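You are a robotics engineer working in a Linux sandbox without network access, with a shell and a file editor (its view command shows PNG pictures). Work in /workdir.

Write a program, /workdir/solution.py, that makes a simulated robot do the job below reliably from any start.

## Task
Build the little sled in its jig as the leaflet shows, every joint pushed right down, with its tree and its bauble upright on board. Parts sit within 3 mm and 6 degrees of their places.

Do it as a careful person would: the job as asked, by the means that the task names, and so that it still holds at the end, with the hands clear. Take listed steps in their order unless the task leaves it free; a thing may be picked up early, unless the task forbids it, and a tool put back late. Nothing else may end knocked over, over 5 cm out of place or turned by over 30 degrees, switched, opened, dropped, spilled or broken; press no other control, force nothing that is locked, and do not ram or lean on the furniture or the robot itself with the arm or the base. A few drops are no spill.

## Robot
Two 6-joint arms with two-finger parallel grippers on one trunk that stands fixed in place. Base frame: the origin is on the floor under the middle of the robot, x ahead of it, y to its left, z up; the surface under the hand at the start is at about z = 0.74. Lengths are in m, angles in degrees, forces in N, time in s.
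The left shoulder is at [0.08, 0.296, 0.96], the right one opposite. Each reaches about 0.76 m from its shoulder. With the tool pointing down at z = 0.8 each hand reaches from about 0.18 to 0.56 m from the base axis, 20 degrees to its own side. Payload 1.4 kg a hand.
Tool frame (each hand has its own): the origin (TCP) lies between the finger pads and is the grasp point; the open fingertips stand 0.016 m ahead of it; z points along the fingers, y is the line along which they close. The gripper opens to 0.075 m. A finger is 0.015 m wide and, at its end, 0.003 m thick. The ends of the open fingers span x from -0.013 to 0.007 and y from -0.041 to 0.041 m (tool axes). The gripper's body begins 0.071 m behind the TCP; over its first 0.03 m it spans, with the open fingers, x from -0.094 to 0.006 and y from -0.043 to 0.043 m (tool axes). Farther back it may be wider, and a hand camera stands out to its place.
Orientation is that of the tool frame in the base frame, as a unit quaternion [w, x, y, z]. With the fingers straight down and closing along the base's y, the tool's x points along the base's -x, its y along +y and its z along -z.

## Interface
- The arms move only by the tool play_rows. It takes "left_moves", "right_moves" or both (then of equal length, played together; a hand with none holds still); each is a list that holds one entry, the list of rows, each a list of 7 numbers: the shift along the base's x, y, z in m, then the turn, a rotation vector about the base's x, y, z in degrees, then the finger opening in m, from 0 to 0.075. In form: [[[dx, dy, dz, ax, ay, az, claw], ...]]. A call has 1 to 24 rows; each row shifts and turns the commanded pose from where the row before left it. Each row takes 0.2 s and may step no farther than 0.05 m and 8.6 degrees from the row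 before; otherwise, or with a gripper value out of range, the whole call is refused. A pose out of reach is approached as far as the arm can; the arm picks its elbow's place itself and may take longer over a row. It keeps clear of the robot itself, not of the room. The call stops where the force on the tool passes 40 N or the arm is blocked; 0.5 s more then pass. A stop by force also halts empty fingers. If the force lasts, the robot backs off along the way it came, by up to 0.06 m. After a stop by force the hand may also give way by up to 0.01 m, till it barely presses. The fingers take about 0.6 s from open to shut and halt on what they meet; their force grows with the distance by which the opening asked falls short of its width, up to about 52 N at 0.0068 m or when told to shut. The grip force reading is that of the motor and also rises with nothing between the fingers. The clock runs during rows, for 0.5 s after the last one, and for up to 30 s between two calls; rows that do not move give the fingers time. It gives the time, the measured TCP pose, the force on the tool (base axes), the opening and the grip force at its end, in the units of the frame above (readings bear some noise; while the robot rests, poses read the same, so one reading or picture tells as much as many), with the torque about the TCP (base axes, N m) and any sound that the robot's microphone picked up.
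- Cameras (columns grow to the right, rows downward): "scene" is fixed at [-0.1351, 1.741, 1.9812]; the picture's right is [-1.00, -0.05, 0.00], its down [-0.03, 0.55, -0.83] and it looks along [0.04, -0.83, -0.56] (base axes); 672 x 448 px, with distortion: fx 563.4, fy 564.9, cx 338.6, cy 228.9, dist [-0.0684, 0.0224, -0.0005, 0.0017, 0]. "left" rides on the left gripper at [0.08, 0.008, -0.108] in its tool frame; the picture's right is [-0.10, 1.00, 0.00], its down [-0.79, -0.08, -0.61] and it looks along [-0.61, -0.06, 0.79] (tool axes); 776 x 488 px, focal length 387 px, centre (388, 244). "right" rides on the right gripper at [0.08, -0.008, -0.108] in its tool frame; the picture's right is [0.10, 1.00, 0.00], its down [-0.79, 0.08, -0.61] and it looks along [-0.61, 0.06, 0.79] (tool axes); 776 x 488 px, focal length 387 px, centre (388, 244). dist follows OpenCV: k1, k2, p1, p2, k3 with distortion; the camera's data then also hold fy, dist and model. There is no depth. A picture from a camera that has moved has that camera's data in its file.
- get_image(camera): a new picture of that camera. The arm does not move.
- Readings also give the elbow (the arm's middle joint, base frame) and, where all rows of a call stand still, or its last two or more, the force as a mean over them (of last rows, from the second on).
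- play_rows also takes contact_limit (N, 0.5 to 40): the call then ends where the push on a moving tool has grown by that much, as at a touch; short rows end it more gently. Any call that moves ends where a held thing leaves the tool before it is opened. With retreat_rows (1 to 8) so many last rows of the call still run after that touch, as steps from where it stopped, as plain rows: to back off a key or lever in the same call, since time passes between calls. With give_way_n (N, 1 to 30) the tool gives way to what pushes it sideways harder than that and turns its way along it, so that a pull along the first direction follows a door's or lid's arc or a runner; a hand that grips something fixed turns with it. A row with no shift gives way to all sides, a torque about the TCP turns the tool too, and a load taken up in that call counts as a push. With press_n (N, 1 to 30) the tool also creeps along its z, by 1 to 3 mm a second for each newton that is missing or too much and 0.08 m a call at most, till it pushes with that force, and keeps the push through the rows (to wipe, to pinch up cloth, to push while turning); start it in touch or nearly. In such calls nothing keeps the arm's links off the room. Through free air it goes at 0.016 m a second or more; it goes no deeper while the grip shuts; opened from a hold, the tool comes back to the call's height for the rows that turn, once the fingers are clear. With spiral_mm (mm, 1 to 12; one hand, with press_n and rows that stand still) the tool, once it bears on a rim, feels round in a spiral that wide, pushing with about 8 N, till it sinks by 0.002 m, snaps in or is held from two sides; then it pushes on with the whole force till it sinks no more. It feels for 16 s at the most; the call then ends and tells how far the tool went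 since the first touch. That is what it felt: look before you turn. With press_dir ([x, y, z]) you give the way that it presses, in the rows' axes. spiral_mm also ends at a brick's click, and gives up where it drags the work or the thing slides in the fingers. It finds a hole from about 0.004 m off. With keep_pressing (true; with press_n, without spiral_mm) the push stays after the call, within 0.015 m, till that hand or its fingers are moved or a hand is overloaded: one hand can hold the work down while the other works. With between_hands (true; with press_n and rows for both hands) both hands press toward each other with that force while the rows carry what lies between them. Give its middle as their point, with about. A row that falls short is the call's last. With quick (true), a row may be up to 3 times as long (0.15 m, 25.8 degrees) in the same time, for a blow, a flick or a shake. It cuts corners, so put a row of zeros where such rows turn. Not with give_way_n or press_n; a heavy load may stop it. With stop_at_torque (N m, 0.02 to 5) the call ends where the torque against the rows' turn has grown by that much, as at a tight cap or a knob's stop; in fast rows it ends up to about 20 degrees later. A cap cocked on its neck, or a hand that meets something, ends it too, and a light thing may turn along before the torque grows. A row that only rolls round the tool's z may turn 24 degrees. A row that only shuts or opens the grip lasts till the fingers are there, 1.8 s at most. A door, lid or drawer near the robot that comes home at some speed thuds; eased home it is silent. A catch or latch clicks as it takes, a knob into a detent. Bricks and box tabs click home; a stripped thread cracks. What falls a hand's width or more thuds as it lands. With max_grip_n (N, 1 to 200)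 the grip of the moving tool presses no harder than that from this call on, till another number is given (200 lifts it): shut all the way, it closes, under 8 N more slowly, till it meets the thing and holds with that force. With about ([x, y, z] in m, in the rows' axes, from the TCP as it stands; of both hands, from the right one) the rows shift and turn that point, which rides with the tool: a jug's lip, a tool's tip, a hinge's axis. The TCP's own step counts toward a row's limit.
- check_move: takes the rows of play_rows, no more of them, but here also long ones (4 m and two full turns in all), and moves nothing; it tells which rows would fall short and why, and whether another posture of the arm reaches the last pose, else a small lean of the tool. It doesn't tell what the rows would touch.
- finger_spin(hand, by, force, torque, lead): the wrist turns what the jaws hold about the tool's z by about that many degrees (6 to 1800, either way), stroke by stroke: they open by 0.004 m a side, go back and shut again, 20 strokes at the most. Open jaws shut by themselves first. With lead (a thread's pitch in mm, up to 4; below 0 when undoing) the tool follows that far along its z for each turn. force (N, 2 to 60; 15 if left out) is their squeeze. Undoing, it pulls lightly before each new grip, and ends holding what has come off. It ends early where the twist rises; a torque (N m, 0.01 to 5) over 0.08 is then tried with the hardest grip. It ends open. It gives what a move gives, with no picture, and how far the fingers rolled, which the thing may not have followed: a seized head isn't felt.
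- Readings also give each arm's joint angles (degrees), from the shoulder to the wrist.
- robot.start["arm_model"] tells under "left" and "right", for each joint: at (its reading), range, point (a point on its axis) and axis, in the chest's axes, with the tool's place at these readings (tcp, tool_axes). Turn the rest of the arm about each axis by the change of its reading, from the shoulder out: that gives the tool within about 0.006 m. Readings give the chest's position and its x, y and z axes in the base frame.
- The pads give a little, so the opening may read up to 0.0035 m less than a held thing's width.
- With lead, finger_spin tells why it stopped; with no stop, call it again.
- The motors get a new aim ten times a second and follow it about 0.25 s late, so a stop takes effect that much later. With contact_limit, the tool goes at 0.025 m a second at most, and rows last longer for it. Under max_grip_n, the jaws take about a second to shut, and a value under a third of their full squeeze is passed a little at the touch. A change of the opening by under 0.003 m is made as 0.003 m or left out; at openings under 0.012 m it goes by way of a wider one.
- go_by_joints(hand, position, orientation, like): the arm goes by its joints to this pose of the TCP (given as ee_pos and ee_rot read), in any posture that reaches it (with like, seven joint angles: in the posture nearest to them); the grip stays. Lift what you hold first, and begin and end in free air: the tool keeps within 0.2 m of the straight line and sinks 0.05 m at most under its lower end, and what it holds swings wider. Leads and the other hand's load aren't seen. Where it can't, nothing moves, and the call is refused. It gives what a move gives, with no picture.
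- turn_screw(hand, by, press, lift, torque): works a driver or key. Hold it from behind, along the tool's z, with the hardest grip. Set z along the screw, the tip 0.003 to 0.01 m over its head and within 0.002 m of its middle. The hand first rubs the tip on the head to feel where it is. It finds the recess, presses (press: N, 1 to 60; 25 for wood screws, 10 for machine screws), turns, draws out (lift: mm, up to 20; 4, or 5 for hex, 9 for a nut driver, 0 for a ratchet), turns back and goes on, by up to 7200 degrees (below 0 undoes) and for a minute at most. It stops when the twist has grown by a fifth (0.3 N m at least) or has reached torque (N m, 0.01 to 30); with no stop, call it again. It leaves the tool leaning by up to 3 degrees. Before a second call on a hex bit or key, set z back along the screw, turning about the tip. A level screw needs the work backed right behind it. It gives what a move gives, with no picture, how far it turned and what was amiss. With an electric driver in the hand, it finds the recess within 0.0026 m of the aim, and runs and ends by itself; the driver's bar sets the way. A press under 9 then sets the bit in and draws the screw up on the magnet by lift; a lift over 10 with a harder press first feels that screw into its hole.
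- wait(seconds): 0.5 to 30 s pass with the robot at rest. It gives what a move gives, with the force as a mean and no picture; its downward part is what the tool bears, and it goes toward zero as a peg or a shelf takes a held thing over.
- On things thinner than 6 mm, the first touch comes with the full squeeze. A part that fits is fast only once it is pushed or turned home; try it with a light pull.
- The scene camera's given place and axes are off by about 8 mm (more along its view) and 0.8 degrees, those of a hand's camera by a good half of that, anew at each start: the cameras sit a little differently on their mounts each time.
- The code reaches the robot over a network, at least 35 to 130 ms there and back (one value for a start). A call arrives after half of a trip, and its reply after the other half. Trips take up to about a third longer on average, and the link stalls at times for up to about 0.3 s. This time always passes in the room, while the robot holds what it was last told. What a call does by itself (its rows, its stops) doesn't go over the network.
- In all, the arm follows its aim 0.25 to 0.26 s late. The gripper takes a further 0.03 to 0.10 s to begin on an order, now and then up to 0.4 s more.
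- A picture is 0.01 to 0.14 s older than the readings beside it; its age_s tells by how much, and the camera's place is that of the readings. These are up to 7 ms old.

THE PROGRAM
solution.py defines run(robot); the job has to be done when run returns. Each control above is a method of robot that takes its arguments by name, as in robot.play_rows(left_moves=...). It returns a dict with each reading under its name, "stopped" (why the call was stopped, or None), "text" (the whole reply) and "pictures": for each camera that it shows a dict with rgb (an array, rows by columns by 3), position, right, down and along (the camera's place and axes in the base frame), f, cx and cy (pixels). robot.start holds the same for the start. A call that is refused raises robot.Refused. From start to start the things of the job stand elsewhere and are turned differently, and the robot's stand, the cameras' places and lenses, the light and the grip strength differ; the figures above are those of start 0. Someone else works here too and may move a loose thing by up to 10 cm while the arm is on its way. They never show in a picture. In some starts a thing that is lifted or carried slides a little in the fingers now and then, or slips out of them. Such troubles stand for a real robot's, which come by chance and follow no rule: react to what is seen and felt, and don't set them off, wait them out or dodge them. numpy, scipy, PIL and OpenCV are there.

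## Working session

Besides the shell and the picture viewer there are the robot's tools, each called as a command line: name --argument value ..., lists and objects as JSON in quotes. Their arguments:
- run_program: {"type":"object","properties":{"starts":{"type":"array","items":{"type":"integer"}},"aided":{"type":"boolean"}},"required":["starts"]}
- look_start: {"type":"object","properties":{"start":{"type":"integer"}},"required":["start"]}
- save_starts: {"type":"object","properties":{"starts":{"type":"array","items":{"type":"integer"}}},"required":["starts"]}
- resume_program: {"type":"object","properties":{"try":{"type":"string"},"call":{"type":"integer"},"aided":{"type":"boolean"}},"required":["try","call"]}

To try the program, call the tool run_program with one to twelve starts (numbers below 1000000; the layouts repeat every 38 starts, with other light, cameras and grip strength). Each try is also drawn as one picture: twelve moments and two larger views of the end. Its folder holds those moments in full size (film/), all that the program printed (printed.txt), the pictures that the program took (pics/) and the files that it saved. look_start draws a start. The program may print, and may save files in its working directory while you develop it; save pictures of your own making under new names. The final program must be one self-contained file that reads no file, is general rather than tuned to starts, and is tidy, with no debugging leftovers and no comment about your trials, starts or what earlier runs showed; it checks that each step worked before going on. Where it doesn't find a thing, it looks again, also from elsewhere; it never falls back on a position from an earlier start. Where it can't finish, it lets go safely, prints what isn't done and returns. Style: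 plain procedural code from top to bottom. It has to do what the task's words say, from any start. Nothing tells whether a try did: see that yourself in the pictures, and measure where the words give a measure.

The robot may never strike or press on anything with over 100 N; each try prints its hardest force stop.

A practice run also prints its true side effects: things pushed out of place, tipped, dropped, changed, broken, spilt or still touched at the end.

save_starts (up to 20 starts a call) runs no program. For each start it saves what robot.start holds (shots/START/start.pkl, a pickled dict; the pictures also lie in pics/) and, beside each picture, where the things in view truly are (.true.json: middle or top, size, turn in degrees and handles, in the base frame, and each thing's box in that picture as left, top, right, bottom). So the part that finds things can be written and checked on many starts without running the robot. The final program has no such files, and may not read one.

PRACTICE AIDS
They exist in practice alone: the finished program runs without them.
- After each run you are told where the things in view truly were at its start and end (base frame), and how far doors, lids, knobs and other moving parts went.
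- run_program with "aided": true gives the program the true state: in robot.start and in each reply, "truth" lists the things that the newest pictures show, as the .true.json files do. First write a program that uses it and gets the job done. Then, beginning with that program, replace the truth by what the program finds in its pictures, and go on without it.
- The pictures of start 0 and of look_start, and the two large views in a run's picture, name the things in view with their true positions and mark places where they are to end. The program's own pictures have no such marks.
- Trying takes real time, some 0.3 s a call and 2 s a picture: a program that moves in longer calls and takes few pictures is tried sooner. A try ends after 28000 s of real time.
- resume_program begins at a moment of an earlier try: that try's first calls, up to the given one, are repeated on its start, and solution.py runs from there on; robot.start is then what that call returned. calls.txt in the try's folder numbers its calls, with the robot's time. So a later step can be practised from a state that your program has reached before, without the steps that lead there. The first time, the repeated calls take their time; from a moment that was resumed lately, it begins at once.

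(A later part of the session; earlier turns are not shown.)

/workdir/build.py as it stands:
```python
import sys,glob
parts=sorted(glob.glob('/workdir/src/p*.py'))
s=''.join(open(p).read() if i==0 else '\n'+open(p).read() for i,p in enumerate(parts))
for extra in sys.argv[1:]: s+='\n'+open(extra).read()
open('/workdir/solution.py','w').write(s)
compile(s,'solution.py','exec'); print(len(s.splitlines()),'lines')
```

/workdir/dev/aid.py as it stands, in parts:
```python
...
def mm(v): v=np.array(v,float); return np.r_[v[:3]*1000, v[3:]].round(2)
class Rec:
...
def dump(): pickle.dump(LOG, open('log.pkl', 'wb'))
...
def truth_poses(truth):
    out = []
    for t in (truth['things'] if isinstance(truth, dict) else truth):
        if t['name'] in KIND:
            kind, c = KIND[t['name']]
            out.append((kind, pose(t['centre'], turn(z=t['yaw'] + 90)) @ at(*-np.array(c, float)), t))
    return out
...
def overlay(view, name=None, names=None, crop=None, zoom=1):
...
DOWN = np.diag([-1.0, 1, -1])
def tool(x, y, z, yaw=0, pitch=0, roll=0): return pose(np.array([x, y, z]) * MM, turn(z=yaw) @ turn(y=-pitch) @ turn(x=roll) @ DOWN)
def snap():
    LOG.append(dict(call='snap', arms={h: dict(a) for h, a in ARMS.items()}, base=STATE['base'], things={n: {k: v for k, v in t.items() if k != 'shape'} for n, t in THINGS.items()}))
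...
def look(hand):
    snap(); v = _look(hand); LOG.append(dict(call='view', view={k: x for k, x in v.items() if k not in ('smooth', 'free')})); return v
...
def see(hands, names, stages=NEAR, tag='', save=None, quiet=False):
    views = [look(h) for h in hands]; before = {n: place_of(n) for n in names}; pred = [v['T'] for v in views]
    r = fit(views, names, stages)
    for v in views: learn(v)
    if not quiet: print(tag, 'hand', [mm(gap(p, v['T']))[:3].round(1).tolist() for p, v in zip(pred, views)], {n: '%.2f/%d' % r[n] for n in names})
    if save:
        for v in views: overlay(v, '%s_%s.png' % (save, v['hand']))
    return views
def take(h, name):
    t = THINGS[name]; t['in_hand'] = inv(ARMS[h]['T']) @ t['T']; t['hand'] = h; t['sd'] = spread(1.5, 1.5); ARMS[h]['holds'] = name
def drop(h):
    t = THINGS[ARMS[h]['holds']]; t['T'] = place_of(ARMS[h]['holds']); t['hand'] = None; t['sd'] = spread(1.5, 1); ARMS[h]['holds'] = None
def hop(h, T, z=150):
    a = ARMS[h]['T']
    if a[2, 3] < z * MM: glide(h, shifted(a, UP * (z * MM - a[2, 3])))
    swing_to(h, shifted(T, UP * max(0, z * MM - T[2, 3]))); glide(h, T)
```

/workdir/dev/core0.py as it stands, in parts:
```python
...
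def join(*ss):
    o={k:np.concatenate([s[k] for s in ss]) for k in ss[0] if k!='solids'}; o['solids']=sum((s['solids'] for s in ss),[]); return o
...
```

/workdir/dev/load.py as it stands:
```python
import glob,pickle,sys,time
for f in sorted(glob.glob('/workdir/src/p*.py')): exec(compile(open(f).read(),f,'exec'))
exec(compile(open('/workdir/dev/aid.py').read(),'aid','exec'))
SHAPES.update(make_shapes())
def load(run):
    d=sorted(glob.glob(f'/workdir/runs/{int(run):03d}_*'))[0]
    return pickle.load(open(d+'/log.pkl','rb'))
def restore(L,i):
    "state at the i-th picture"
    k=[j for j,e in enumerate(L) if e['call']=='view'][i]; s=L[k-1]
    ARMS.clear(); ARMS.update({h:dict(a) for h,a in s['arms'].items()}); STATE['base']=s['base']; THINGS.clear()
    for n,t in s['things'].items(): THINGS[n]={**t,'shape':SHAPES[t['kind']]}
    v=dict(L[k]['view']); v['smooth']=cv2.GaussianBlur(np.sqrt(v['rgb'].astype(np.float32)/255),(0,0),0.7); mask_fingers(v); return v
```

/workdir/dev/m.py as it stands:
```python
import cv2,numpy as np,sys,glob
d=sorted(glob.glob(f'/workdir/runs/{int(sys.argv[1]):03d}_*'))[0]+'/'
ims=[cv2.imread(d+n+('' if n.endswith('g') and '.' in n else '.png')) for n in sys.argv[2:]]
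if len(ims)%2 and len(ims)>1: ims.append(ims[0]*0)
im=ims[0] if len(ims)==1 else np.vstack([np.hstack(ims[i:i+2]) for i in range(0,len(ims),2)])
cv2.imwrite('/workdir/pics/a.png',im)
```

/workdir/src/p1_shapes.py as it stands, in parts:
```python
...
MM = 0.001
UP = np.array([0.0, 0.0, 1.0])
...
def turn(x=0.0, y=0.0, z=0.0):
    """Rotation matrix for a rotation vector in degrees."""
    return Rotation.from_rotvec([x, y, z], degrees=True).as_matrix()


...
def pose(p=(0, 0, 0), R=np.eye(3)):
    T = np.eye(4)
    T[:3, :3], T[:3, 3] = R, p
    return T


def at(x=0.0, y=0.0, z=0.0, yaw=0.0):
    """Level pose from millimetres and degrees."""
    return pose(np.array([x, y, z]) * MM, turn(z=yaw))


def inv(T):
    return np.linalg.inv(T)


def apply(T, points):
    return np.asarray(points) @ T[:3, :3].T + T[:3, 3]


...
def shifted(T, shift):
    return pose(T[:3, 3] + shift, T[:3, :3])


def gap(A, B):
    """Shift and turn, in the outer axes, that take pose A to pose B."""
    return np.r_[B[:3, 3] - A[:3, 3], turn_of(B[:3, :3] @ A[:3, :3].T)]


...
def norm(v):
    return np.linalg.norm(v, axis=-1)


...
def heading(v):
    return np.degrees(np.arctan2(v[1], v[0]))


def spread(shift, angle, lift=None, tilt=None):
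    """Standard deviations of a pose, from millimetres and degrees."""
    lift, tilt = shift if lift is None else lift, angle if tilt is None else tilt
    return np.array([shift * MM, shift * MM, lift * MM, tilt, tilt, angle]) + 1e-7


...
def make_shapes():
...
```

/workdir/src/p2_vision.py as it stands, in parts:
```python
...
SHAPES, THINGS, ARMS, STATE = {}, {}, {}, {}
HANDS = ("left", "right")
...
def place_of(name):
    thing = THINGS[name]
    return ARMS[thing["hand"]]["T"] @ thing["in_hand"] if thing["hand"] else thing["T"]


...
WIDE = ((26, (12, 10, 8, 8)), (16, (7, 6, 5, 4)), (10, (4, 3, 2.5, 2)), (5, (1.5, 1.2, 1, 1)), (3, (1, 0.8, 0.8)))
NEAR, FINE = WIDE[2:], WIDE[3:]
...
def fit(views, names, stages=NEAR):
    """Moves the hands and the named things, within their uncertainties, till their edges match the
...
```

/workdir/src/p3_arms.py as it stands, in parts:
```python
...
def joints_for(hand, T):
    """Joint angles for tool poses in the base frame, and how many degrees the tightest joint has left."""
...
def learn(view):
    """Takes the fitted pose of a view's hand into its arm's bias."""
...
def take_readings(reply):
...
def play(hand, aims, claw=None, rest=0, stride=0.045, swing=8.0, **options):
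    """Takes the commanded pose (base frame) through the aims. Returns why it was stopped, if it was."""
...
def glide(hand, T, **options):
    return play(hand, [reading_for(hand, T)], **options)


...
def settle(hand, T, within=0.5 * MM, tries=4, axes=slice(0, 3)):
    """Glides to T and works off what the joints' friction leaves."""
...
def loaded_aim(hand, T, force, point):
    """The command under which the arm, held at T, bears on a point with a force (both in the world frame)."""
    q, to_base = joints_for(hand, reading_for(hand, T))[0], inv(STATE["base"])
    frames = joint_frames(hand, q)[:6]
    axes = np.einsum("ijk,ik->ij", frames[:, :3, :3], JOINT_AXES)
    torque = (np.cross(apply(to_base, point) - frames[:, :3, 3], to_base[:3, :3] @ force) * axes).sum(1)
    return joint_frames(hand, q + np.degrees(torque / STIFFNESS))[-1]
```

View /workdir/pics/a.png

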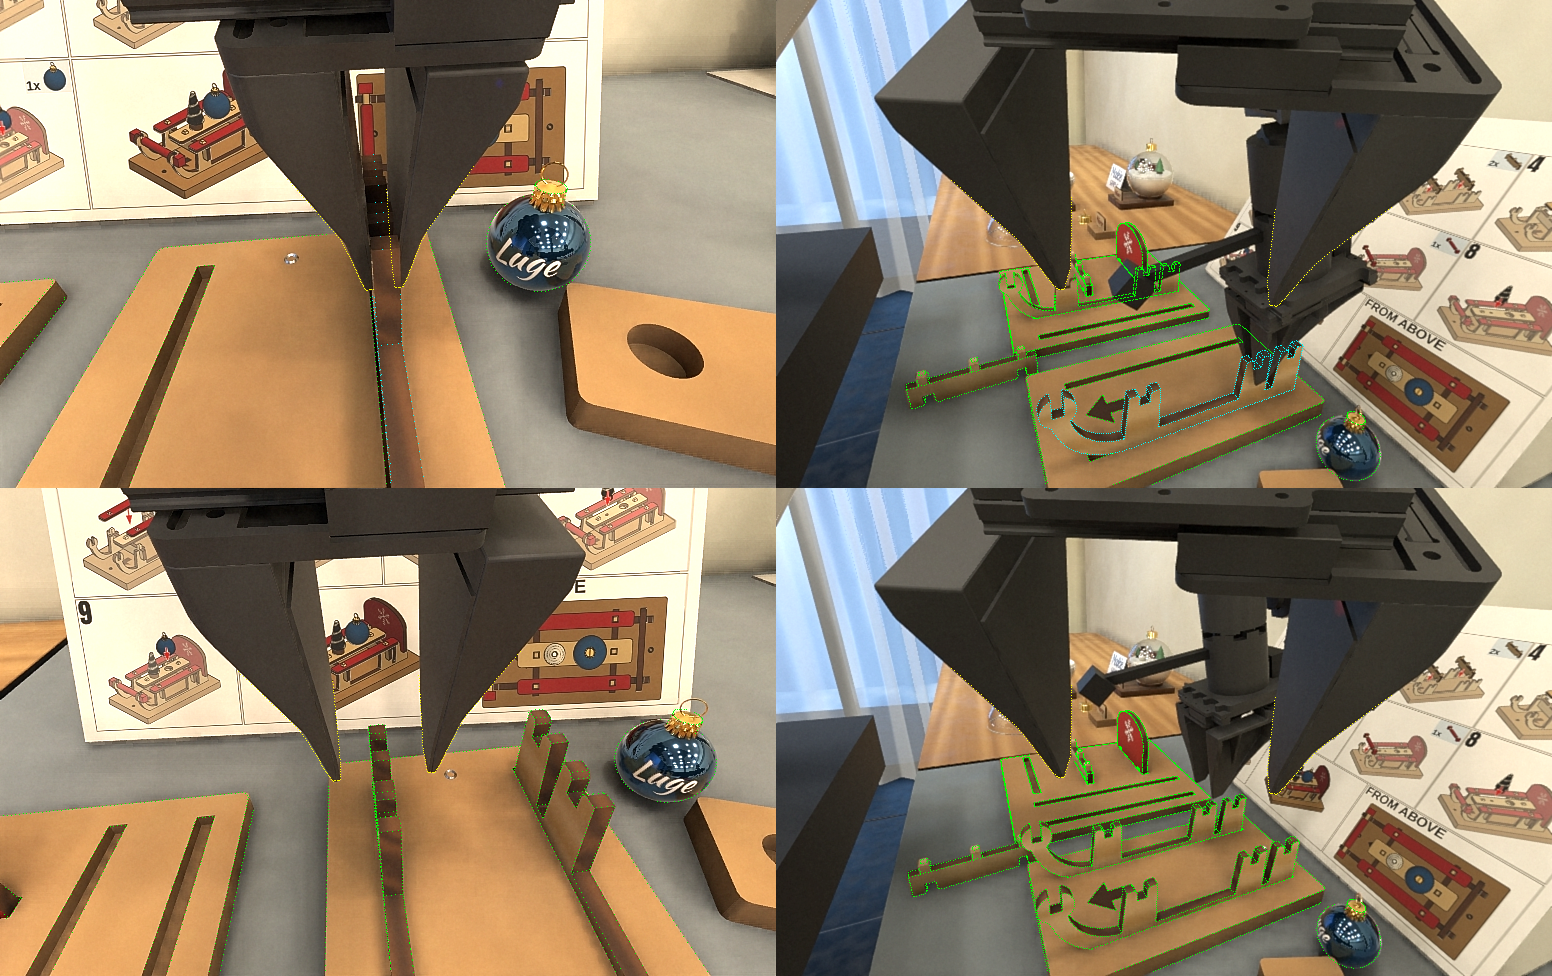

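```bash
cd /workdir && cat > dev/lay.py <<'EOF'
import json
def layout(s):
    "true things of a layout in the base frame"
    seen={}
    for cam in('scene','left','right'):
        for t in json.load(open(f'/workdir/shots/{s}/pics/000_{cam}.true.json'))['things']:
            if 'size' in t or 'moves' in t: seen[(t['name'],tuple(t['centre']))]=t
    return list(seen.values())
def jig_of(s):
    P=truth_poses(layout(s))
    for k,T,t in P:
        if k=='backrest': return T@at(-52.9,-261,-4)
    for k,T,t in P:
        if k=='rack': return T@at(12,-219,0)
EOF
python3 - <<'EOF'
exec(open('/workdir/dev/load.py').read()); exec(open('/workdir/dev/lay.py').read())
leans=np.arange(-110,111,10)
for s in range(38):
    J=jig_of(s); line='%2d x%.3f y%.3f yaw%4.0f'%(s,J[0,3],J[1,3],heading(J[:3,0]))
    for h in HANDS:
      for nm,P in (('pick',at(52.9,261,4)),('put',at(89.5,0,38+12))):
        ok=[]
        for yaw in(90,-90):
            G=np.array([J@P@pose(R=turn(x=l))@at(0,0,0)@pose((0,0,0),turn(z=yaw)@DOWN) for l in leans])
            for g,l in zip(G,leans): g[:3,3]=apply(J@P,np.array([0,-np.sin(np.radians(l))*.042,.0496+np.cos(np.radians(l))*.02]))
            m=joints_for(h,G)[1]; ok.append(leans[m>3])
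        line+=' | %s %s '%(h[0],nm)+' '.join('%d..%d'%(o.min(),o.max()) if len(o) else '-' for o in ok)
    print(line)
EOF
```

```text
 0 x0.485 y0.113 yaw   3 | l pick -30..60 -40..50 | l put -80..-20 -80..-40 | r pick - - | r put 70..100 -
 1 x0.391 y0.069 yaw   5 | l pick -60..40 -40..60 | l put -70..-10 -90..0 | r pick 70..100 - | r put 30..90 -
 2 x0.444 y0.100 yaw   1 | l pick -40..50 -40..60 | l put -80..0 -80..-20 | r pick - - | r put 50..90 -
 3 x0.468 y0.048 yaw  -4 | l pick -30..50 -40..50 | l put -80..-30 -80..-40 | r pick - - | r put 50..90 -
 4 x0.536 y0.068 yaw   8 | l pick -40..30 -50..20 | l put -60..-50 -90..-60 | r pick - - | r put - -
 5 x0.525 y0.055 yaw  -5 | l pick - - | l put - - | r pick - - | r put 70..100 -
 6 x0.377 y0.046 yaw   0 | l pick -60..40 -40..60 | l put -70..-10 -90..0 | r pick 60..110 - | r put 20..90 -
 7 x0.531 y0.114 yaw   9 | l pick -30..40 -40..30 | l put -70..-40 -90..-60 | r pick - - | r put - -
 8 x0.409 y0.116 yaw   0 | l pick -40..60 -30..70 | l put -80..10 -80..0 | r pick - - | r put 40..90 -
 9 x0.417 y0.074 yaw  -4 | l pick -40..60 -30..60 | l put -80..0 -80..-10 | r pick - - | r put 30..90 -
10 x0.416 y0.052 yaw  -7 | l pick -40..60 -30..60 | l put -80..0 -80..-20 | r pick 70..100 - | r put 30..90 -
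11 x0.420 y0.180 yaw   0 | l pick -20..70 -20..80 | l put -70..20 -70..10 | r pick - - | r put 60..100 -
12 x0.478 y0.054 yaw -10 | l pick 10..60 -10..40 | l put - - | r pick - - | r put 40..90 -
13 x0.419 y0.092 yaw  -1 | l pick -40..50 -30..60 | l put -80..10 -80..-10 | r pick - - | r put 40..90 -
14 x0.587 y0.055 yaw   3 | l pick - - | l put - - | r pick - - | r put - -
15 x0.479 y0.047 yaw   1 | l pick -40..50 -50..40 | l put -70..-20 -90..-40 | r pick - - | r put 60..90 40..50
16 x0.475 y0.130 yaw   2 | l pick -20..60 -30..60 | l put -80..-10 -80..-30 | r pick - - | r put 70..100 -
17 x0.530 y0.069 yaw   9 | l pick -50..30 -50..20 | l put -60..-40 -90..-50 | r pick - - | r put - -
18 x0.455 y0.073 yaw  -4 | l pick -30..60 -40..60 | l put -80..-10 -80..-30 | r pick - - | r put 40..90 -
19 x0.396 y0.153 yaw  10 | l pick -50..50 -30..70 | l put -80..0 -80..10 | r pick - - | r put 60..90 -
20 x0.443 y0.128 yaw   1 | l pick -30..60 -30..70 | l put -80..10 -80..-10 | r pick - - | r put 60..100 -
21 x0.427 y0.093 yaw   5 | l pick -50..50 -40..60 | l put -80..0 -80..-10 | r pick - - | r put 50..90 -
22 x0.481 y0.082 yaw   0 | l pick -30..50 -40..50 | l put -80..-20 -80..-40 | r pick - - | r put 60..100 -
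23 x0.382 y0.094 yaw  -4 | l pick -40..60 -30..70 | l put -80..10 -80..10 | r pick 80..90 - | r put 30..90 -
24 x0.490 y0.067 yaw  -1 | l pick -20..50 -30..40 | l put -80..-40 -80..-50 | r pick - - | r put 60..90 -
25 x0.447 y0.100 yaw   4 | l pick -40..50 -40..60 | l put -80..0 -80..-20 | r pick - - | r put 60..90 -
26 x0.460 y0.151 yaw   7 | l pick -40..60 -30..60 | l put -80..0 -80..-10 | r pick - - | r put 80..100 -
27 x0.429 y0.065 yaw   6 | l pick -60..40 -40..50 | l put -70..-10 -90..-10 | r pick - - | r put 50..90 30..50
28 x0.459 y0.066 yaw   0 | l pick -40..50 -40..50 | l put -80..-10 -80..-30 | r pick - - | r put 50..90 -
29 x0.492 y0.172 yaw   0 | l pick 0..70 -20..70 | l put - - | r pick - - | r put 80..90 -
30 x0.444 y0.067 yaw   2 | l pick -50..50 -40..50 | l put -80..0 -80..-20 | r pick - - | r put 50..90 -
31 x0.437 y-0.272 yaw -54 | l pick - - | l put - - | r pick 40..90 - | r put -10..80 -
32 x0.449 y0.054 yaw  -3 | l pick -40..50 -40..50 | l put -80..-10 -80..-30 | r pick - - | r put 40..90 -
33 x0.427 y0.172 yaw   1 | l pick -30..70 -20..70 | l put -70..20 -70..10 | r pick - - | r put 60..100 -
34 x0.459 y0.066 yaw   0 | l pick -40..50 -40..50 | l put -80..-10 -80..-30 | r pick - - | r put 50..90 -
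35 x0.495 y0.054 yaw   3 | l pick -40..40 -50..40 | l put -70..-30 -90..-50 | r pick - - | r put 70..100 -
36 x0.492 y0.116 yaw   1 | l pick -20..60 -30..50 | l put -70..-30 -80..-50 | r pick - - | r put 70..100 -
37 x0.415 y0.117 yaw   3 | l pick -40..50 -30..70 | l put -80..10 -80..0 | r pick - - | r put 50..90 -
```

```bash
cd /workdir && tail -3 runs/010_start11/calls.txt && cat >> dev/aid.py <<'EOF'
def resume(robot, run, index=-1):
    import glob
    L = pickle.load(open(sorted(glob.glob('/workdir/runs/%03d_*' % run))[0] + '/log.pkl', 'rb'))
    s = [e for e in L if e['call'] == 'snap'][index]
    SHAPES.update(make_shapes()); STATE.update(robot=robot, base=s['base']); STATE.update(s.get('state', {}))
    ARMS.update({h: dict(a) for h, a in s['arms'].items()})
    for n, t in s['things'].items(): THINGS[n] = {**t, 'shape': SHAPES[t['kind']]}
    take_readings(robot.wait(seconds=0.5))
def run(robot):
    robot = Rec(robot)
    try: go(robot)
    finally: snap(); dump()
def pick(h, name, G, claw, others, up=45, tag=''):
    arm = ARMS[h]
    hop(h, shifted(place_of(name) @ G, UP * up * MM)); play(h, [], claw=claw, rest=2)
    see([h], [*others, name], WIDE[1:], 'above', save=tag + 'a')
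    settle(h, place_of(name) @ G); see([h], [*others, name], tag='at', save=tag + 'b')
    e = gap(place_of(name) @ G, arm['T']); print('grasp err', mm(e))
    if norm(e[:3]) > .001: settle(h, place_of(name) @ G)
    play(h, [], claw=0, rest=5); take(h, name); print('w', arm['width'], arm['squeeze'])
    glide(h, shifted(arm['T'], UP * .04))
def put(h, name, goal, travel, fixed, forces=(2, 4, 8, 14, 20), tag='', claw=0.03, wig=(1, 1), point=(0, 0, 0)):
    arm = ARMS[h]
    grip = lambda dz: shifted(goal, UP * dz * MM) @ inv(THINGS[name]['in_hand'])
    err = lambda: mm(gap(goal, place_of(name)))
    hop(h, grip(travel + 12)); g0 = THINGS[name]['in_hand']
    see(HANDS, [*fixed, name], tag='over', save=tag + 'c'); print('in hand moved', mm(gap(g0, THINGS[name]['in_hand'])), 'sd', mm(THINGS[name]['left_sd']))
    THINGS[name]['sd'] = spread(.7, .7)
    settle(h, grip(travel + 2.5)); see(HANDS, [*fixed, name], tag='near'); print('seen', err())
    glide(h, grip(-1), stride=0.003); print('down', err(), arm['force'].round(1))
    for F in forces:
        T = grip(gap(goal, place_of(name))[2] / MM); p = apply(goal, point); w = min(F, 4) * .5
        play(h, [loaded_aim(h, T, np.array([a * w * wig[0], b * w * wig[1], -F]), p) for a, b in [(0, 0)] + [(1, 0), (0, 1), (-1, 0), (0, -1)] * 2 + [(0, 0)]], rest=2)
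        print(F, err(), arm['force'].round(1))
    see(HANDS, [*fixed, name], tag='push', save=tag + 'd'); print('seen', err())
    glide(h, arm['T'], rest=1); play(h, [], claw=claw, rest=4); drop(h)
    glide(h, shifted(arm['T'], UP * .05)); see(HANDS, [*fixed, name], tag='end', save=tag + 'e'); print('END', name, err())
    THINGS[name]['sd'] = spread(.2, .1)
EOF
cat > exp/e4.py <<'EOF'
def go(robot):
    resume(robot, 10); h = 'left'
    for n in ('runner 1', 'runner 2'): THINGS[n]['sd'] = spread(.5, .2)
    for name, x in (('bearer 2', 52.5), ('bearer 1', -52.5)):
        T = THINGS[name]['T']
        if T[0, 0] < 0: THINGS[name]['T'] = T @ at(yaw=180)
        G = tool(0, 0, 23.5, 0, 20 if x > 0 else 5) @ at(0, 0, -16)
        pick(h, name, G, 0.03, ['rack'], tag=name[-1])
        put(h, name, at(x - 2.6, 0, 38), 20, ['jig', 'runner 1', 'runner 2'], tag=name[-1], point=(0, 0, .02))
EOF
python3 build.py dev/aid.py exp/e4.py
```

```text
95 88.0 s play_rows
96 88.1 s get_image
97 88.2 s get_image
845 lines
```

resume_program --try "010_start11" --call 97

```text
start 11: the program ran to its end; ended at 179 s after 73 calls; force stops 0; side effects: none; picture: runs/011_start11/film.png
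truly, at the start (base frame, m): sled runner middle [0.398, 0.359, 0.778], turned -90.0 degrees; sled runner middle [0.398, 0.314, 0.778], turned -90.0 degrees; cross bearer middle [0.252, 0.269, 0.756], turned -176.0 degrees; cross bearer middle [0.393, 0.441, 0.76], turned -90.0 degrees; backrest middle [0.473, 0.441, 0.784], turned -90.0 degrees; narrow slat middle [0.292, 0.014, 0.756], turned -90.0 degrees; narrow slat middle [0.293, -0.106, 0.756], turned -90.0 degrees; wide slat middle [0.293, -0.046, 0.756], turned -90.0 degrees; tow bar middle [0.238, 0.117, 0.748], turned 160.0 degrees; small bauble middle [0.511, 0.065, 0.772], turned -128.0 degrees; mini yarn tree middle [0.512, -0.115, 0.777], turned -104.0 degrees; slat rest middle [0.293, -0.046, 0.746], turned -90.0 degrees; slotted rack middle [0.408, 0.399, 0.745], turned -90.0 degrees; ornament rack middle [0.438, 0.005, 0.748], turned -111.0 degrees; green mailer left inner wall middle [0.325, -0.276, 0.741], turned to -0.0 degrees (shut 90.0, open 0.0); leaflet middle [0.678, 0.201, 0.873], turned -94.0 degrees
truly, at the end (base frame, m): sled runner middle [0.406, 0.223, 0.782], turned -90.0 degrees; sled runner middle [0.407, 0.143, 0.782], turned -90.0 degrees; cross bearer middle [0.367, 0.183, 0.798], turned -90.0 degrees; cross bearer middle [0.472, 0.185, 0.8], turned -90.0 degrees; backrest middle [0.473, 0.441, 0.784], turned -90.0 degrees; narrow slat middle [0.292, 0.014, 0.756], turned -90.0 degrees; narrow slat middle [0.293, -0.106, 0.756], turned -90.0 degrees; wide slat middle [0.293, -0.046, 0.756], turned -90.0 degrees; tow bar middle [0.238, 0.117, 0.748], turned 160.0 degrees; small bauble middle [0.511, 0.065, 0.772], turned -128.0 degrees; mini yarn tree middle [0.512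, -0.115, 0.777], turned -104.0 degrees; ornament rack middle [0.438, 0.005, 0.748], turned -111.0 degrees; slat rest middle [0.293, -0.046, 0.746], turned -90.0 degrees; slotted rack middle [0.408, 0.399, 0.745], turned -90.0 degrees; leaflet middle [0.678, 0.201, 0.873], turned -94.0 degrees; green mailer left inner wall middle [0.325, -0.276, 0.741], turned to -0.0 degrees (shut 90.0, open 0.0)
truly, parts that move: green mailer left inner wall turns from 90 (shut) to 0 (open) degrees: -0 at the start, -0 to -0 on the way, -0 at the end; green mailer left outer wall turns from 90 (shut) to 0 (open) degrees: -0 at the start, -0 to -0 on the way, -0 at the end
7 -0.12  0.12]
w 0.0066 51.2
over hand [[-0.4, -1.0, -0.0], [0.2, -0.0, 0.0]] {'jig': '0.87/795', 'runner 1': '0.88/694', 'runner 2': '0.86/764', 'bearer 2': '0.93/492'}
in hand moved [ 0.02 -0.43 -0.13 -0.2   0.26 -0.23] sd [0.26 0.22 0.23 0.32 0.5  0.2 ]
near hand [[0.1, 0.3, -0.5], [-0.0, -0.0, 0.0]] {'jig': '0.86/785', 'runner 1': '0.88/671', 'runner 2': '0.87/768', 'bearer 2': '0.92/488'}
seen [-0.59  0.29 21.05  0.08  0.13  0.05]
down [ 2.83  0.97 12.67  0.22 -0.97  0.14] [-1.3  0.9  7.6]
2 [ 2.69  1.25 13.18  0.19 -0.75  0.21] [ 1.2 -0.6  2.3]
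4 [ 2.41  1.31 12.89  0.27 -0.34 -0.01] [ 0.6 -1.   3.9]
8 [ 1.76  1.11 12.11  0.08 -0.41  0.15] [1.8 1.1 7.5]
14 [ 0.36  2.36  8.36  0.56 -0.14  0.19] [-0.8 -0.4 11.9]
20 [-2.85  2.5   4.    0.61  0.58  0.03] [ 0.6  0.4 17.9]
push hand [[1.9, -0.8, 1.1], [-0.7, -0.2, -0.2]] {'jig': '0.84/768', 'runner 1': '0.71/640', 'runner 2': '0.70/765', 'bearer 2': '0.62/396'}
seen [ 0.72  1.28  5.37 -0.02 -1.75  0.2 ]
end hand [[-1.2, -0.0, -0.7], [0.2, 0.0, -0.2]] {'jig': '0.89/788', 'runner 1': '0.87/714', 'runner 2': '0.86/788', 'bearer 2': '0.58/515'}
END bearer 2 [ 3.41  9.01  8.05  0.81 -6.03  0.93]
above hand [[3.4, -1.1, -1.0]] {'rack': '0.99/155', 'bearer 1': '0.92/279'}
at hand [[0.1, -0.0, -0.3]] {'rack': '0.99/132', 'bearer 1': '0.93/261'}
grasp err [-0.66 -0.02 -0.52  0.34  0.27 -0.18]
w 0.0066 51.2
over hand [[0.7, 1.0, -0.1], [-0.1, 0.1, -0.2]] {'jig': '0.86/879', 'runner 1': '0.90/712', 'runner 2': '0.88/828', 'bearer 1': '0.91/463'}
in hand moved [-0.03 -0.56 -0.04  0.2   0.07 -0.05] sd [0.22 0.21 0.24 0.31 0.4  0.18]
near hand [[0.2, 0.2, -0.2], [0.0, -0.1, -0.1]] {'jig': '0.85/919', 'runner 1': '0.91/699', 'runner 2': '0.89/806', 'bearer 1': '0.93/464'}
seen [ 0.22 -0.07 23.43  0.14  0.09 -0.12]
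down [ 1.83 -1.1  14.33 -0.19 -0.35 -0.13] [ 0.8 -0.6  9.1]
2 [ 1.24 -0.5  15.27 -0.12 -0.06  0.16] [-0.4  0.6  1.7]
4 [ 1.3  -0.76 14.87 -0.01 -0.31 -0.03] [ 0.5 -0.7  3. ]
8 [ 1.19  0.89 13.35  0.3  -0.01  0.09] [ 0.8 -0.3  5.8]
14 [ 1.18  2.48  8.89  0.53 -0.2   0.  ] [ 1.5 -0.2 10.3]
20 [ 0.96  3.6   1.17  0.68 -0.05 -0.1 ] [ 0.7  0.2 14.5]
push hand [[0.8, 0.2, 1.6], [-0.1, -0.3, 0.1]] {'jig': '0.90/883', 'runner 1': '0.69/716', 'runner 2': '0.64/819', 'bearer 1': '0.85/378'}
seen [ 2.04  3.56  3.04  0.32 -0.32  0.21]
end hand [[-0.3, 0.4, -0.9], [0.0, -0.0, -0.1]] {'jig': '0.87/931', 'runner 1': '0.78/702', 'runner 2': '0.75/795', 'bearer 1': '0.68/484'}
END bearer 1 [ 2.46  4.83  2.99  1.2  -0.37  0.3 ]
```

```bash
cd /workdir && python3 dev/m.py 11 2c_left 2d_left 1e_left 1e_right
```

```text
(no output)
```

View /workdir/pics/a.png

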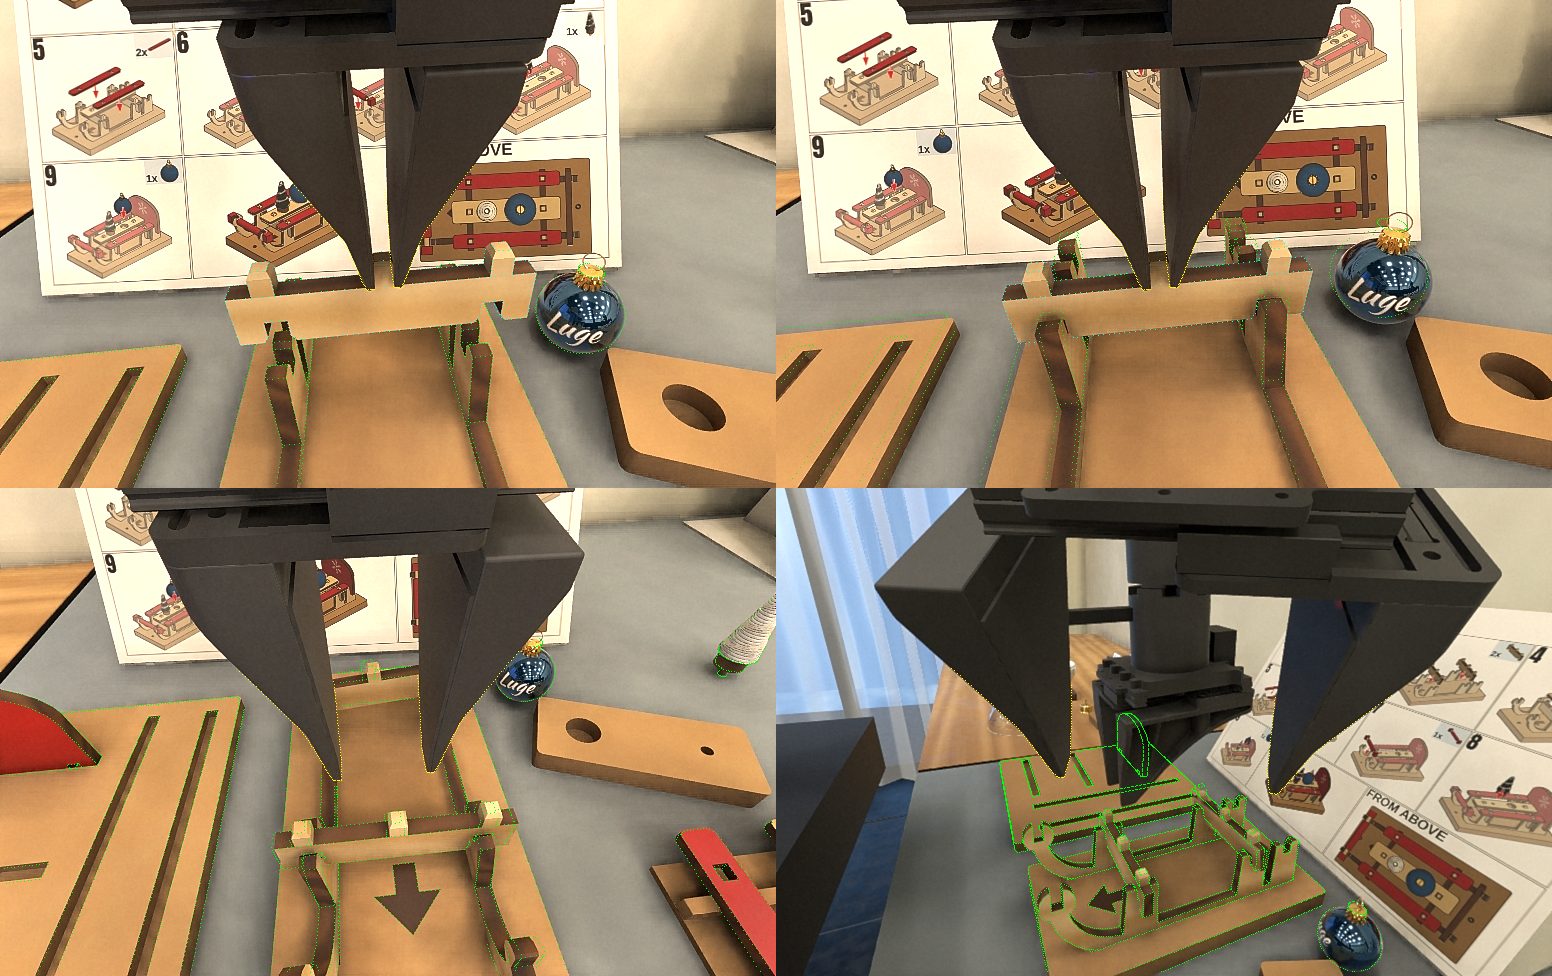

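```bash
cd /workdir && python3 - <<'EOF'
exec(open('/workdir/dev/load.py').read())
L=load(11); n=sum(e['call']=='view' for e in L); print(n)
goals={'runner 2':at(0,-40,8),'runner 1':at(0,40,8),'bearer 2':at(52.5,0,38),'bearer 1':at(-52.5,0,38)}
for i in (2,4,6,8,12,14,16,18):
    a=restore(L,i); b=restore(L,i+1)
    names=[k for k in goals if abs(place_of(k)[1,3])<.06 and abs(place_of(k)[0,3])<.07]
    for k in names: THINGS[k]['sd']=spread(3,3)
    for _ in range(2): r=fit([a,b],['jig']+names,WIDE[1:])
    print(i,*['%s %s %.2f\n '%(k,mm(gap(goals[k],place_of(k))),r[k][0]) for k in names])
    if i==8: x=overlay(a,crop=(200,60,560,280),zoom=2)
cv2.imwrite('pics/a.png',np.hstack([x,overlay(b,crop=(250,30,610,250),zoom=2)]))
EOF
```

```text
20Traceback (most recent call last):
  File "<stdin>", line 5, in <module>
  File "<string>", line 11, in restore
KeyError: 'arms'
```

View /workdir/pics/a.png

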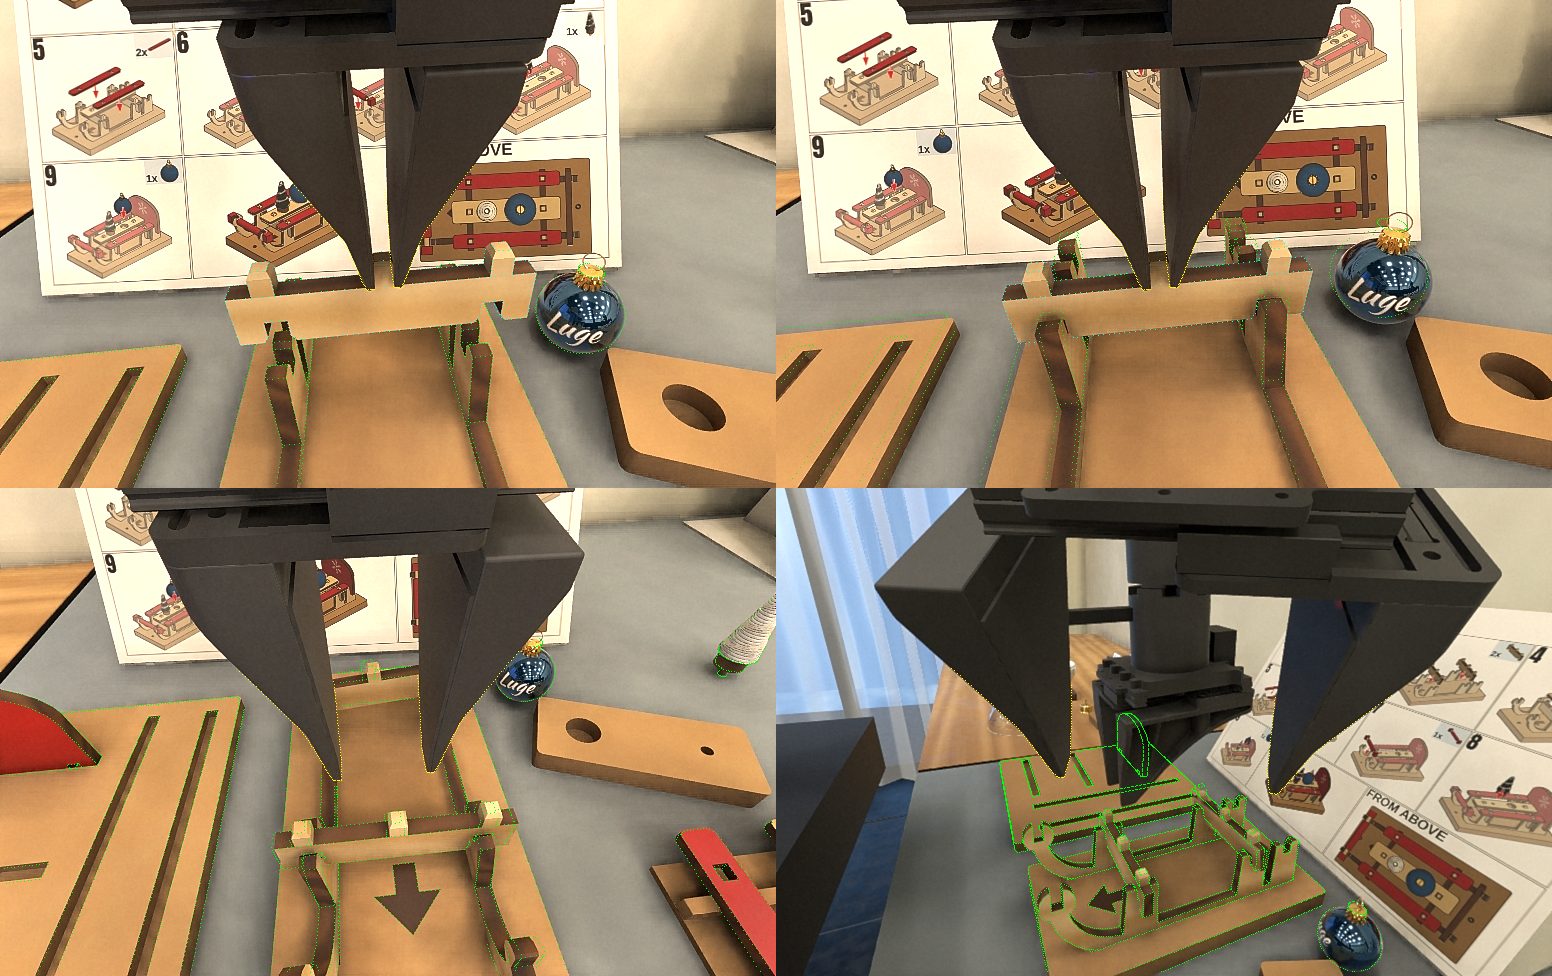

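```bash
cd /workdir && sed -i 's/s=L\[k-1\]/s=L[k-2]/' dev/load.py && python3 - <<'EOF'
exec(open('/workdir/dev/load.py').read())
L=load(11); n=sum(e['call']=='view' for e in L); print(n)
goals={'runner 2':at(0,-40,8),'runner 1':at(0,40,8),'bearer 2':at(52.5,0,38),'bearer 1':at(-52.5,0,38)}
for i in (4,6,8,14,16,18):
    a=restore(L,i); b=restore(L,i+1)
    names=[k for k in goals if abs(place_of(k)[1,3])<.06 and abs(place_of(k)[0,3])<.07]
    for k in names: THINGS[k]['sd']=spread(3,3)
    for _ in range(2): r=fit([a,b],['jig']+names,WIDE[1:])
    print(i,*['%s %s %.2f\n '%(k,mm(gap(goals[k],place_of(k))),r[k][0]) for k in names])
    if i==18: x=overlay(a,crop=(230,0,590,220),zoom=2)
cv2.imwrite('pics/a.png',np.hstack([x,overlay(b,crop=(220,10,580,230),zoom=2)]))
EOF
```

```text
20
4 runner 2 [-2.28 -0.1   0.52 -0.11  0.28 -0.06] 0.87
  runner 1 [-3.11 -0.16  0.89 -0.17  0.4  -0.07] 0.88
  bearer 2 [-3.36 -0.07 21.56 -0.01  0.17  0.05] 0.92
 
6 runner 2 [-0.75 -0.25  0.36 -3.87  0.07  0.01] 0.90
  runner 1 [-0.75 -0.29  0.52 -3.88  0.09 -0.03] 0.90
  bearer 2 [-3.64  2.2   4.33 -0.07 -3.14 -0.17] 0.88
 
8 runner 2 [-0.74 -0.21  0.27 -2.18  0.05  0.03] 0.88
  runner 1 [-0.75 -0.33  0.39 -1.92  0.01 -0.01] 0.88
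  bearer 2 [ 3.15  2.77  5.96  1.94 -7.03  1.98] 0.71
 
14 runner 2 [-0.82 -0.2   0.31 -2.12  0.01  0.04] 0.90
  runner 1 [-0.79 -0.25  0.44 -1.58  0.04 -0.  ] 0.90
  bearer 2 [ 0.86  1.17  8.72 -0.54 -7.47  0.17] 0.85
  bearer 1 [-2.53 -0.37 23.6   0.13  0.07  0.06] 0.93
 
16 runner 2 [-0.5  -0.36  0.28 -6.26 -0.02  0.07] 0.91
  runner 1 [-0.82 -0.29  0.53 -6.06  0.03 -0.01] 0.92
  bearer 2 [ 1.93  5.04  4.71 -5.43 -6.66  1.36] 0.81
  bearer 1 [-1.49  3.44  1.42  0.49 -0.22  0.14] 0.85
 
18 runner 2 [-0.45 -0.27  0.38 -5.59  0.01  0.02] 0.93
  runner 1 [-0.68 -0.24  0.78 -5.43 -0.02 -0.02] 0.92
  bearer 2 [ 1.09  3.37  6.26 -4.97 -6.52  0.99] 0.84
  bearer 1 [-0.53  3.5   3.95  1.01 -0.63  0.22] 0.82
 
```

View /workdir/pics/a.png

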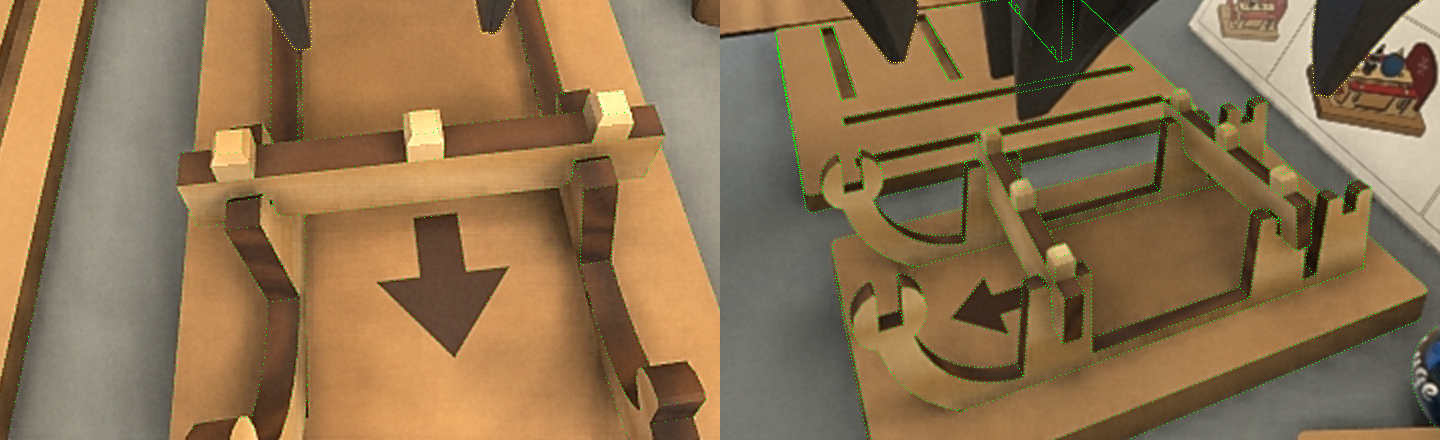

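```bash
cd /workdir && tail -2 runs/011_start11/calls.txt && cat > exp/e5.py <<'EOF'
GOALS={'runner 2':at(0,-40,8),'runner 1':at(0,40,8),'bearer 2':at(52.5,0,38),'bearer 1':at(-52.5,0,38)}
def survey(tag, save=None):
    for k in GOALS: THINGS[k]['sd'] = spread(2.5, 2.5)
    views = [look(h) for h in HANDS]
    for _ in range(2): r = fit(views, ['jig', *GOALS], WIDE[1:] if _ == 0 else NEAR)
    for v in views: learn(v)
    if save:
        for v in views: overlay(v, '%s_%s.png' % (save, v['hand']))
    print(tag, *['%s %s %.2f' % (k[0] + k[-1], mm(gap(GOALS[k], place_of(k))).round(1), r[k][0]) for k in GOALS])
def go(robot):
    resume(robot, 11); h = 'left'; arm = ARMS[h]
    survey('start')
    for name, x in (('bearer 1', -52.5), ('bearer 2', 52.5)):
        G = tool(0, 0, 23.5, 0, 20 if x > 0 else 10) @ at(0, 0, -16)
        hop(h, shifted(place_of(name) @ G, UP * .03), 110); survey('above')
        settle(h, place_of(name) @ G)
        play(h, [], claw=0, rest=5); print('w', arm['width'])
        for F, Fy in ((5, 0), (5, -3), (15, -2), (22, 0), (30, 0), (36, 0), (0, 0)):
            T = shifted(GOALS[name] @ G, UP * (arm['T'][2, 3] - (GOALS[name] @ G)[2, 3])); p = apply(GOALS[name], (0, 0, .025))
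            s = play(h, [loaded_aim(h, T, np.array([0, Fy, -F]), p)], rest=4, stride=0.012)
            print(F, Fy, s, mm(gap(GOALS[name] @ G, arm['T'])), arm['force'].round(1)); survey('  ')
        play(h, [], claw=0.03, rest=4); glide(h, shifted(arm['T'], UP * .04)); survey('off', save='z%d' % x)
EOF
python3 build.py dev/aid.py exp/e5.py
```

```text
169 178.7 s get_image
170 178.8 s get_image
858 lines
```

resume_program --try "011_start11" --call 170

```text
start 11: the program ran to its end; ended at 242 s after 71 calls; force stops 1, the hardest at 45 N; side effects: none; picture: runs/012_start11/film.png
truly, at the start (base frame, m): sled runner middle [0.398, 0.359, 0.778], turned -90.0 degrees; sled runner middle [0.398, 0.314, 0.778], turned -90.0 degrees; cross bearer middle [0.252, 0.269, 0.756], turned -176.0 degrees; cross bearer middle [0.393, 0.441, 0.76], turned -90.0 degrees; backrest middle [0.473, 0.441, 0.784], turned -90.0 degrees; narrow slat middle [0.292, 0.014, 0.756], turned -90.0 degrees; narrow slat middle [0.293, -0.106, 0.756], turned -90.0 degrees; wide slat middle [0.293, -0.046, 0.756], turned -90.0 degrees; tow bar middle [0.238, 0.117, 0.748], turned 160.0 degrees; small bauble middle [0.511, 0.065, 0.772], turned -128.0 degrees; mini yarn tree middle [0.512, -0.115, 0.777], turned -104.0 degrees; slat rest middle [0.293, -0.046, 0.746], turned -90.0 degrees; slotted rack middle [0.408, 0.399, 0.745], turned -90.0 degrees; ornament rack middle [0.438, 0.005, 0.748], turned -111.0 degrees; green mailer left inner wall middle [0.325, -0.276, 0.741], turned to -0.0 degrees (shut 90.0, open 0.0); leaflet middle [0.678, 0.201, 0.873], turned -94.0 degrees
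truly, at the end (base frame, m): sled runner middle [0.407, 0.22, 0.782], turned -90.0 degrees; sled runner middle [0.407, 0.14, 0.782], turned -90.0 degrees; cross bearer middle [0.369, 0.181, 0.804], turned -90.0 degrees; cross bearer middle [0.374, 0.442, 0.755], turned -95.0 degrees; backrest middle [0.473, 0.441, 0.784], turned -90.0 degrees; narrow slat middle [0.292, 0.014, 0.756], turned -90.0 degrees; narrow slat middle [0.293, -0.106, 0.756], turned -90.0 degrees; wide slat middle [0.293, -0.046, 0.756], turned -90.0 degrees; tow bar middle [0.238, 0.117, 0.748], turned 160.0 degrees; small bauble middle [0.511, 0.065, 0.772], turned -128.0 degrees; mini yarn tree middle [0.512, -0.115, 0.777], turned -104.0 degrees; ornament rack middle [0.438, 0.005, 0.748], turned -111.0 degrees; slotted rack middle [0.408, 0.399, 0.745], turned -90.0 degrees; slat rest middle [0.293, -0.046, 0.746], turned -90.0 degrees; leaflet middle [0.678, 0.201, 0.873], turned -94.0 degrees; green mailer left inner wall middle [0.325, -0.276, 0.741], turned to -0.0 degrees (shut 90.0, open 0.0)
truly, parts that move: green mailer left inner wall turns from 90 (shut) to 0 (open) degrees: -0 at the start, -0 to -0 on the way, -0 at the end
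 -2.8  0.1  0.1] 0.72 r1 [-0.8 -1.5  2.1 -1.2  0.2  0.2] 0.68 b2 [-0.4  9.5 12.6  1.8 -2.8 -1.9] 0.32 b1 [  5.    3.2   8.9   0.  -10.7   0.6] 0.49
off r2 [-0.  -0.2  0.2 -2.5  0.  -0. ] 0.89 r1 [ 0.1 -0.1  0.4 -2.2 -0.1 -0.1] 0.89 b2 [-0.   9.5 12.3  2.8 -5.7 -2.1] 0.29 b1 [  4.5   1.9  10.1  -0.2 -11.1   0.3] 0.83
above r2 [ 0.1 -0.1  0.1 -2.5 -0.  -0.1] 0.90 r1 [ 0.1 -0.1  0.3 -2.2 -0.  -0.1] 0.89 b2 [ 0.1 10.3 13.6  2.6 -4.4 -1.1] 0.22 b1 [  4.6   1.7  10.2  -0.1 -11.4   0.3] 0.76
w 0.0
5 0 None [-13.91   4.92  -5.23   0.88   3.38  -0.09] [-0.7  0.9  0.6]
   r2 [-0.  -0.2  0.2 -2.5  0.  -0. ] 0.89 r1 [ 0.  -0.   0.3 -2.2 -0.  -0.1] 0.91 b2 [-0.3  7.9 14.2  1.5 -2.6 -3.1] 0.28 b1 [  4.6   1.8  10.1  -0.1 -11.3   0.4] 0.76
5 -3 None [-11.5  -10.54 -17.88  -2.33   3.    -0.83] [-0.7 -0.5  1.1]
   r2 [-0.  -0.2  0.2 -2.5  0.  -0. ] 0.89 r1 [-0.  -0.1  0.3 -2.2  0.  -0. ] 0.92 b2 [ 0.  10.  13.4  1.1 -2.1 -1.8] 0.32 b1 [  4.6   1.9  10.1  -0.1 -11.4   0.3] 0.76
15 -2 None [-32.12  -1.82 -43.17  -0.56   7.43  -0.75] [-0.6 -0.3  7.2]
   r2 [-0.  -0.2  0.3 -2.6  0.   0.1] 0.89 r1 [-0.1 -0.1  0.4 -2.   0.   0. ] 0.88 b2 [ 0.1 10.3 12.7  3.4 -0.8 -2.4] 0.40 b1 [  4.5   1.7  10.   -0.2 -11.1   0.2] 0.82
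22 0 None [-32.7   -0.74 -45.7   -0.41   7.81  -0.48] [-2.2 -0.3 25.8]
   r2 [ 0.4  0.5 -0.7 -2.5  0.  -0. ] 0.88 r1 [-0.1  0.4 -0.4 -1.9  0.2  0. ] 0.89 b2 [ 0.4 10.9 12.9  3.9 -0.8 -2.4] 0.41 b1 [  5.    2.2   8.9  -0.2 -11.1   0.2] 0.82
30 0 None [-36.09  -0.03 -50.36  -0.58   9.08  -0.81] [-0.2 -1.5 33.7]
   r2 [ 1.3  2.  -2.4 -2.6 -0.5 -0.5] 0.79 r1 [-0.9  2.3 -1.9 -2.5  1.1  1.5] 0.67 b2 [ 0.2 12.1 13.6  4.9 -0.9 -1.3] 0.36 b1 [  5.4   3.2   9.1   0.1 -11.6   0.1] 0.53
36 0 stopped in row 4 (left hand): the force on the tool passed its limit at 45 N (the readings are from after the stop); the commanded pose is now the measured one [-30.72  -4.59 -40.03  -1.85   7.82  -0.84] [-1.4 -0.3  3.7]
   r2 [-0.1 -0.2  0.2 -2.6  0.   0.1] 0.89 r1 [-0.1 -0.1  0.4 -2.1  0.   0. ] 0.87 b2 [-0.5 11.3 14.6  5.1 -2.3 -1.2] 0.46 b1 [  6.1   1.6   6.4  -0.5 -11.6  -0.4] 0.49
0 0 None [-31.34  -4.55 -43.19  -0.64   6.91  -1.04] [-6.1 -2.1  8.1]
   r2 [ 0.1 -0.2  0.2 -2.6  0.   0.1] 0.90 r1 [ 0.  -0.1  0.5 -2.1 -0.   0. ] 0.89 b2 [-1.3 11.  15.4  5.4 -3.2 -0.4] 0.41 b1 [  4.6   1.8  10.   -0.2 -11.2   0.2] 0.82
off r2 [ 0.2 -0.   0.2 -0.8 -0.  -0.1] 0.88 r1 [-0.1  0.2  0.3 -0.2  0.  -0. ] 0.90 b2 [-1.9  9.6 12.8  6.1 -3.3  0.1] 0.27 b1 [  4.8   0.4  10.5  -1.  -11.1   0.5] 0.81
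```

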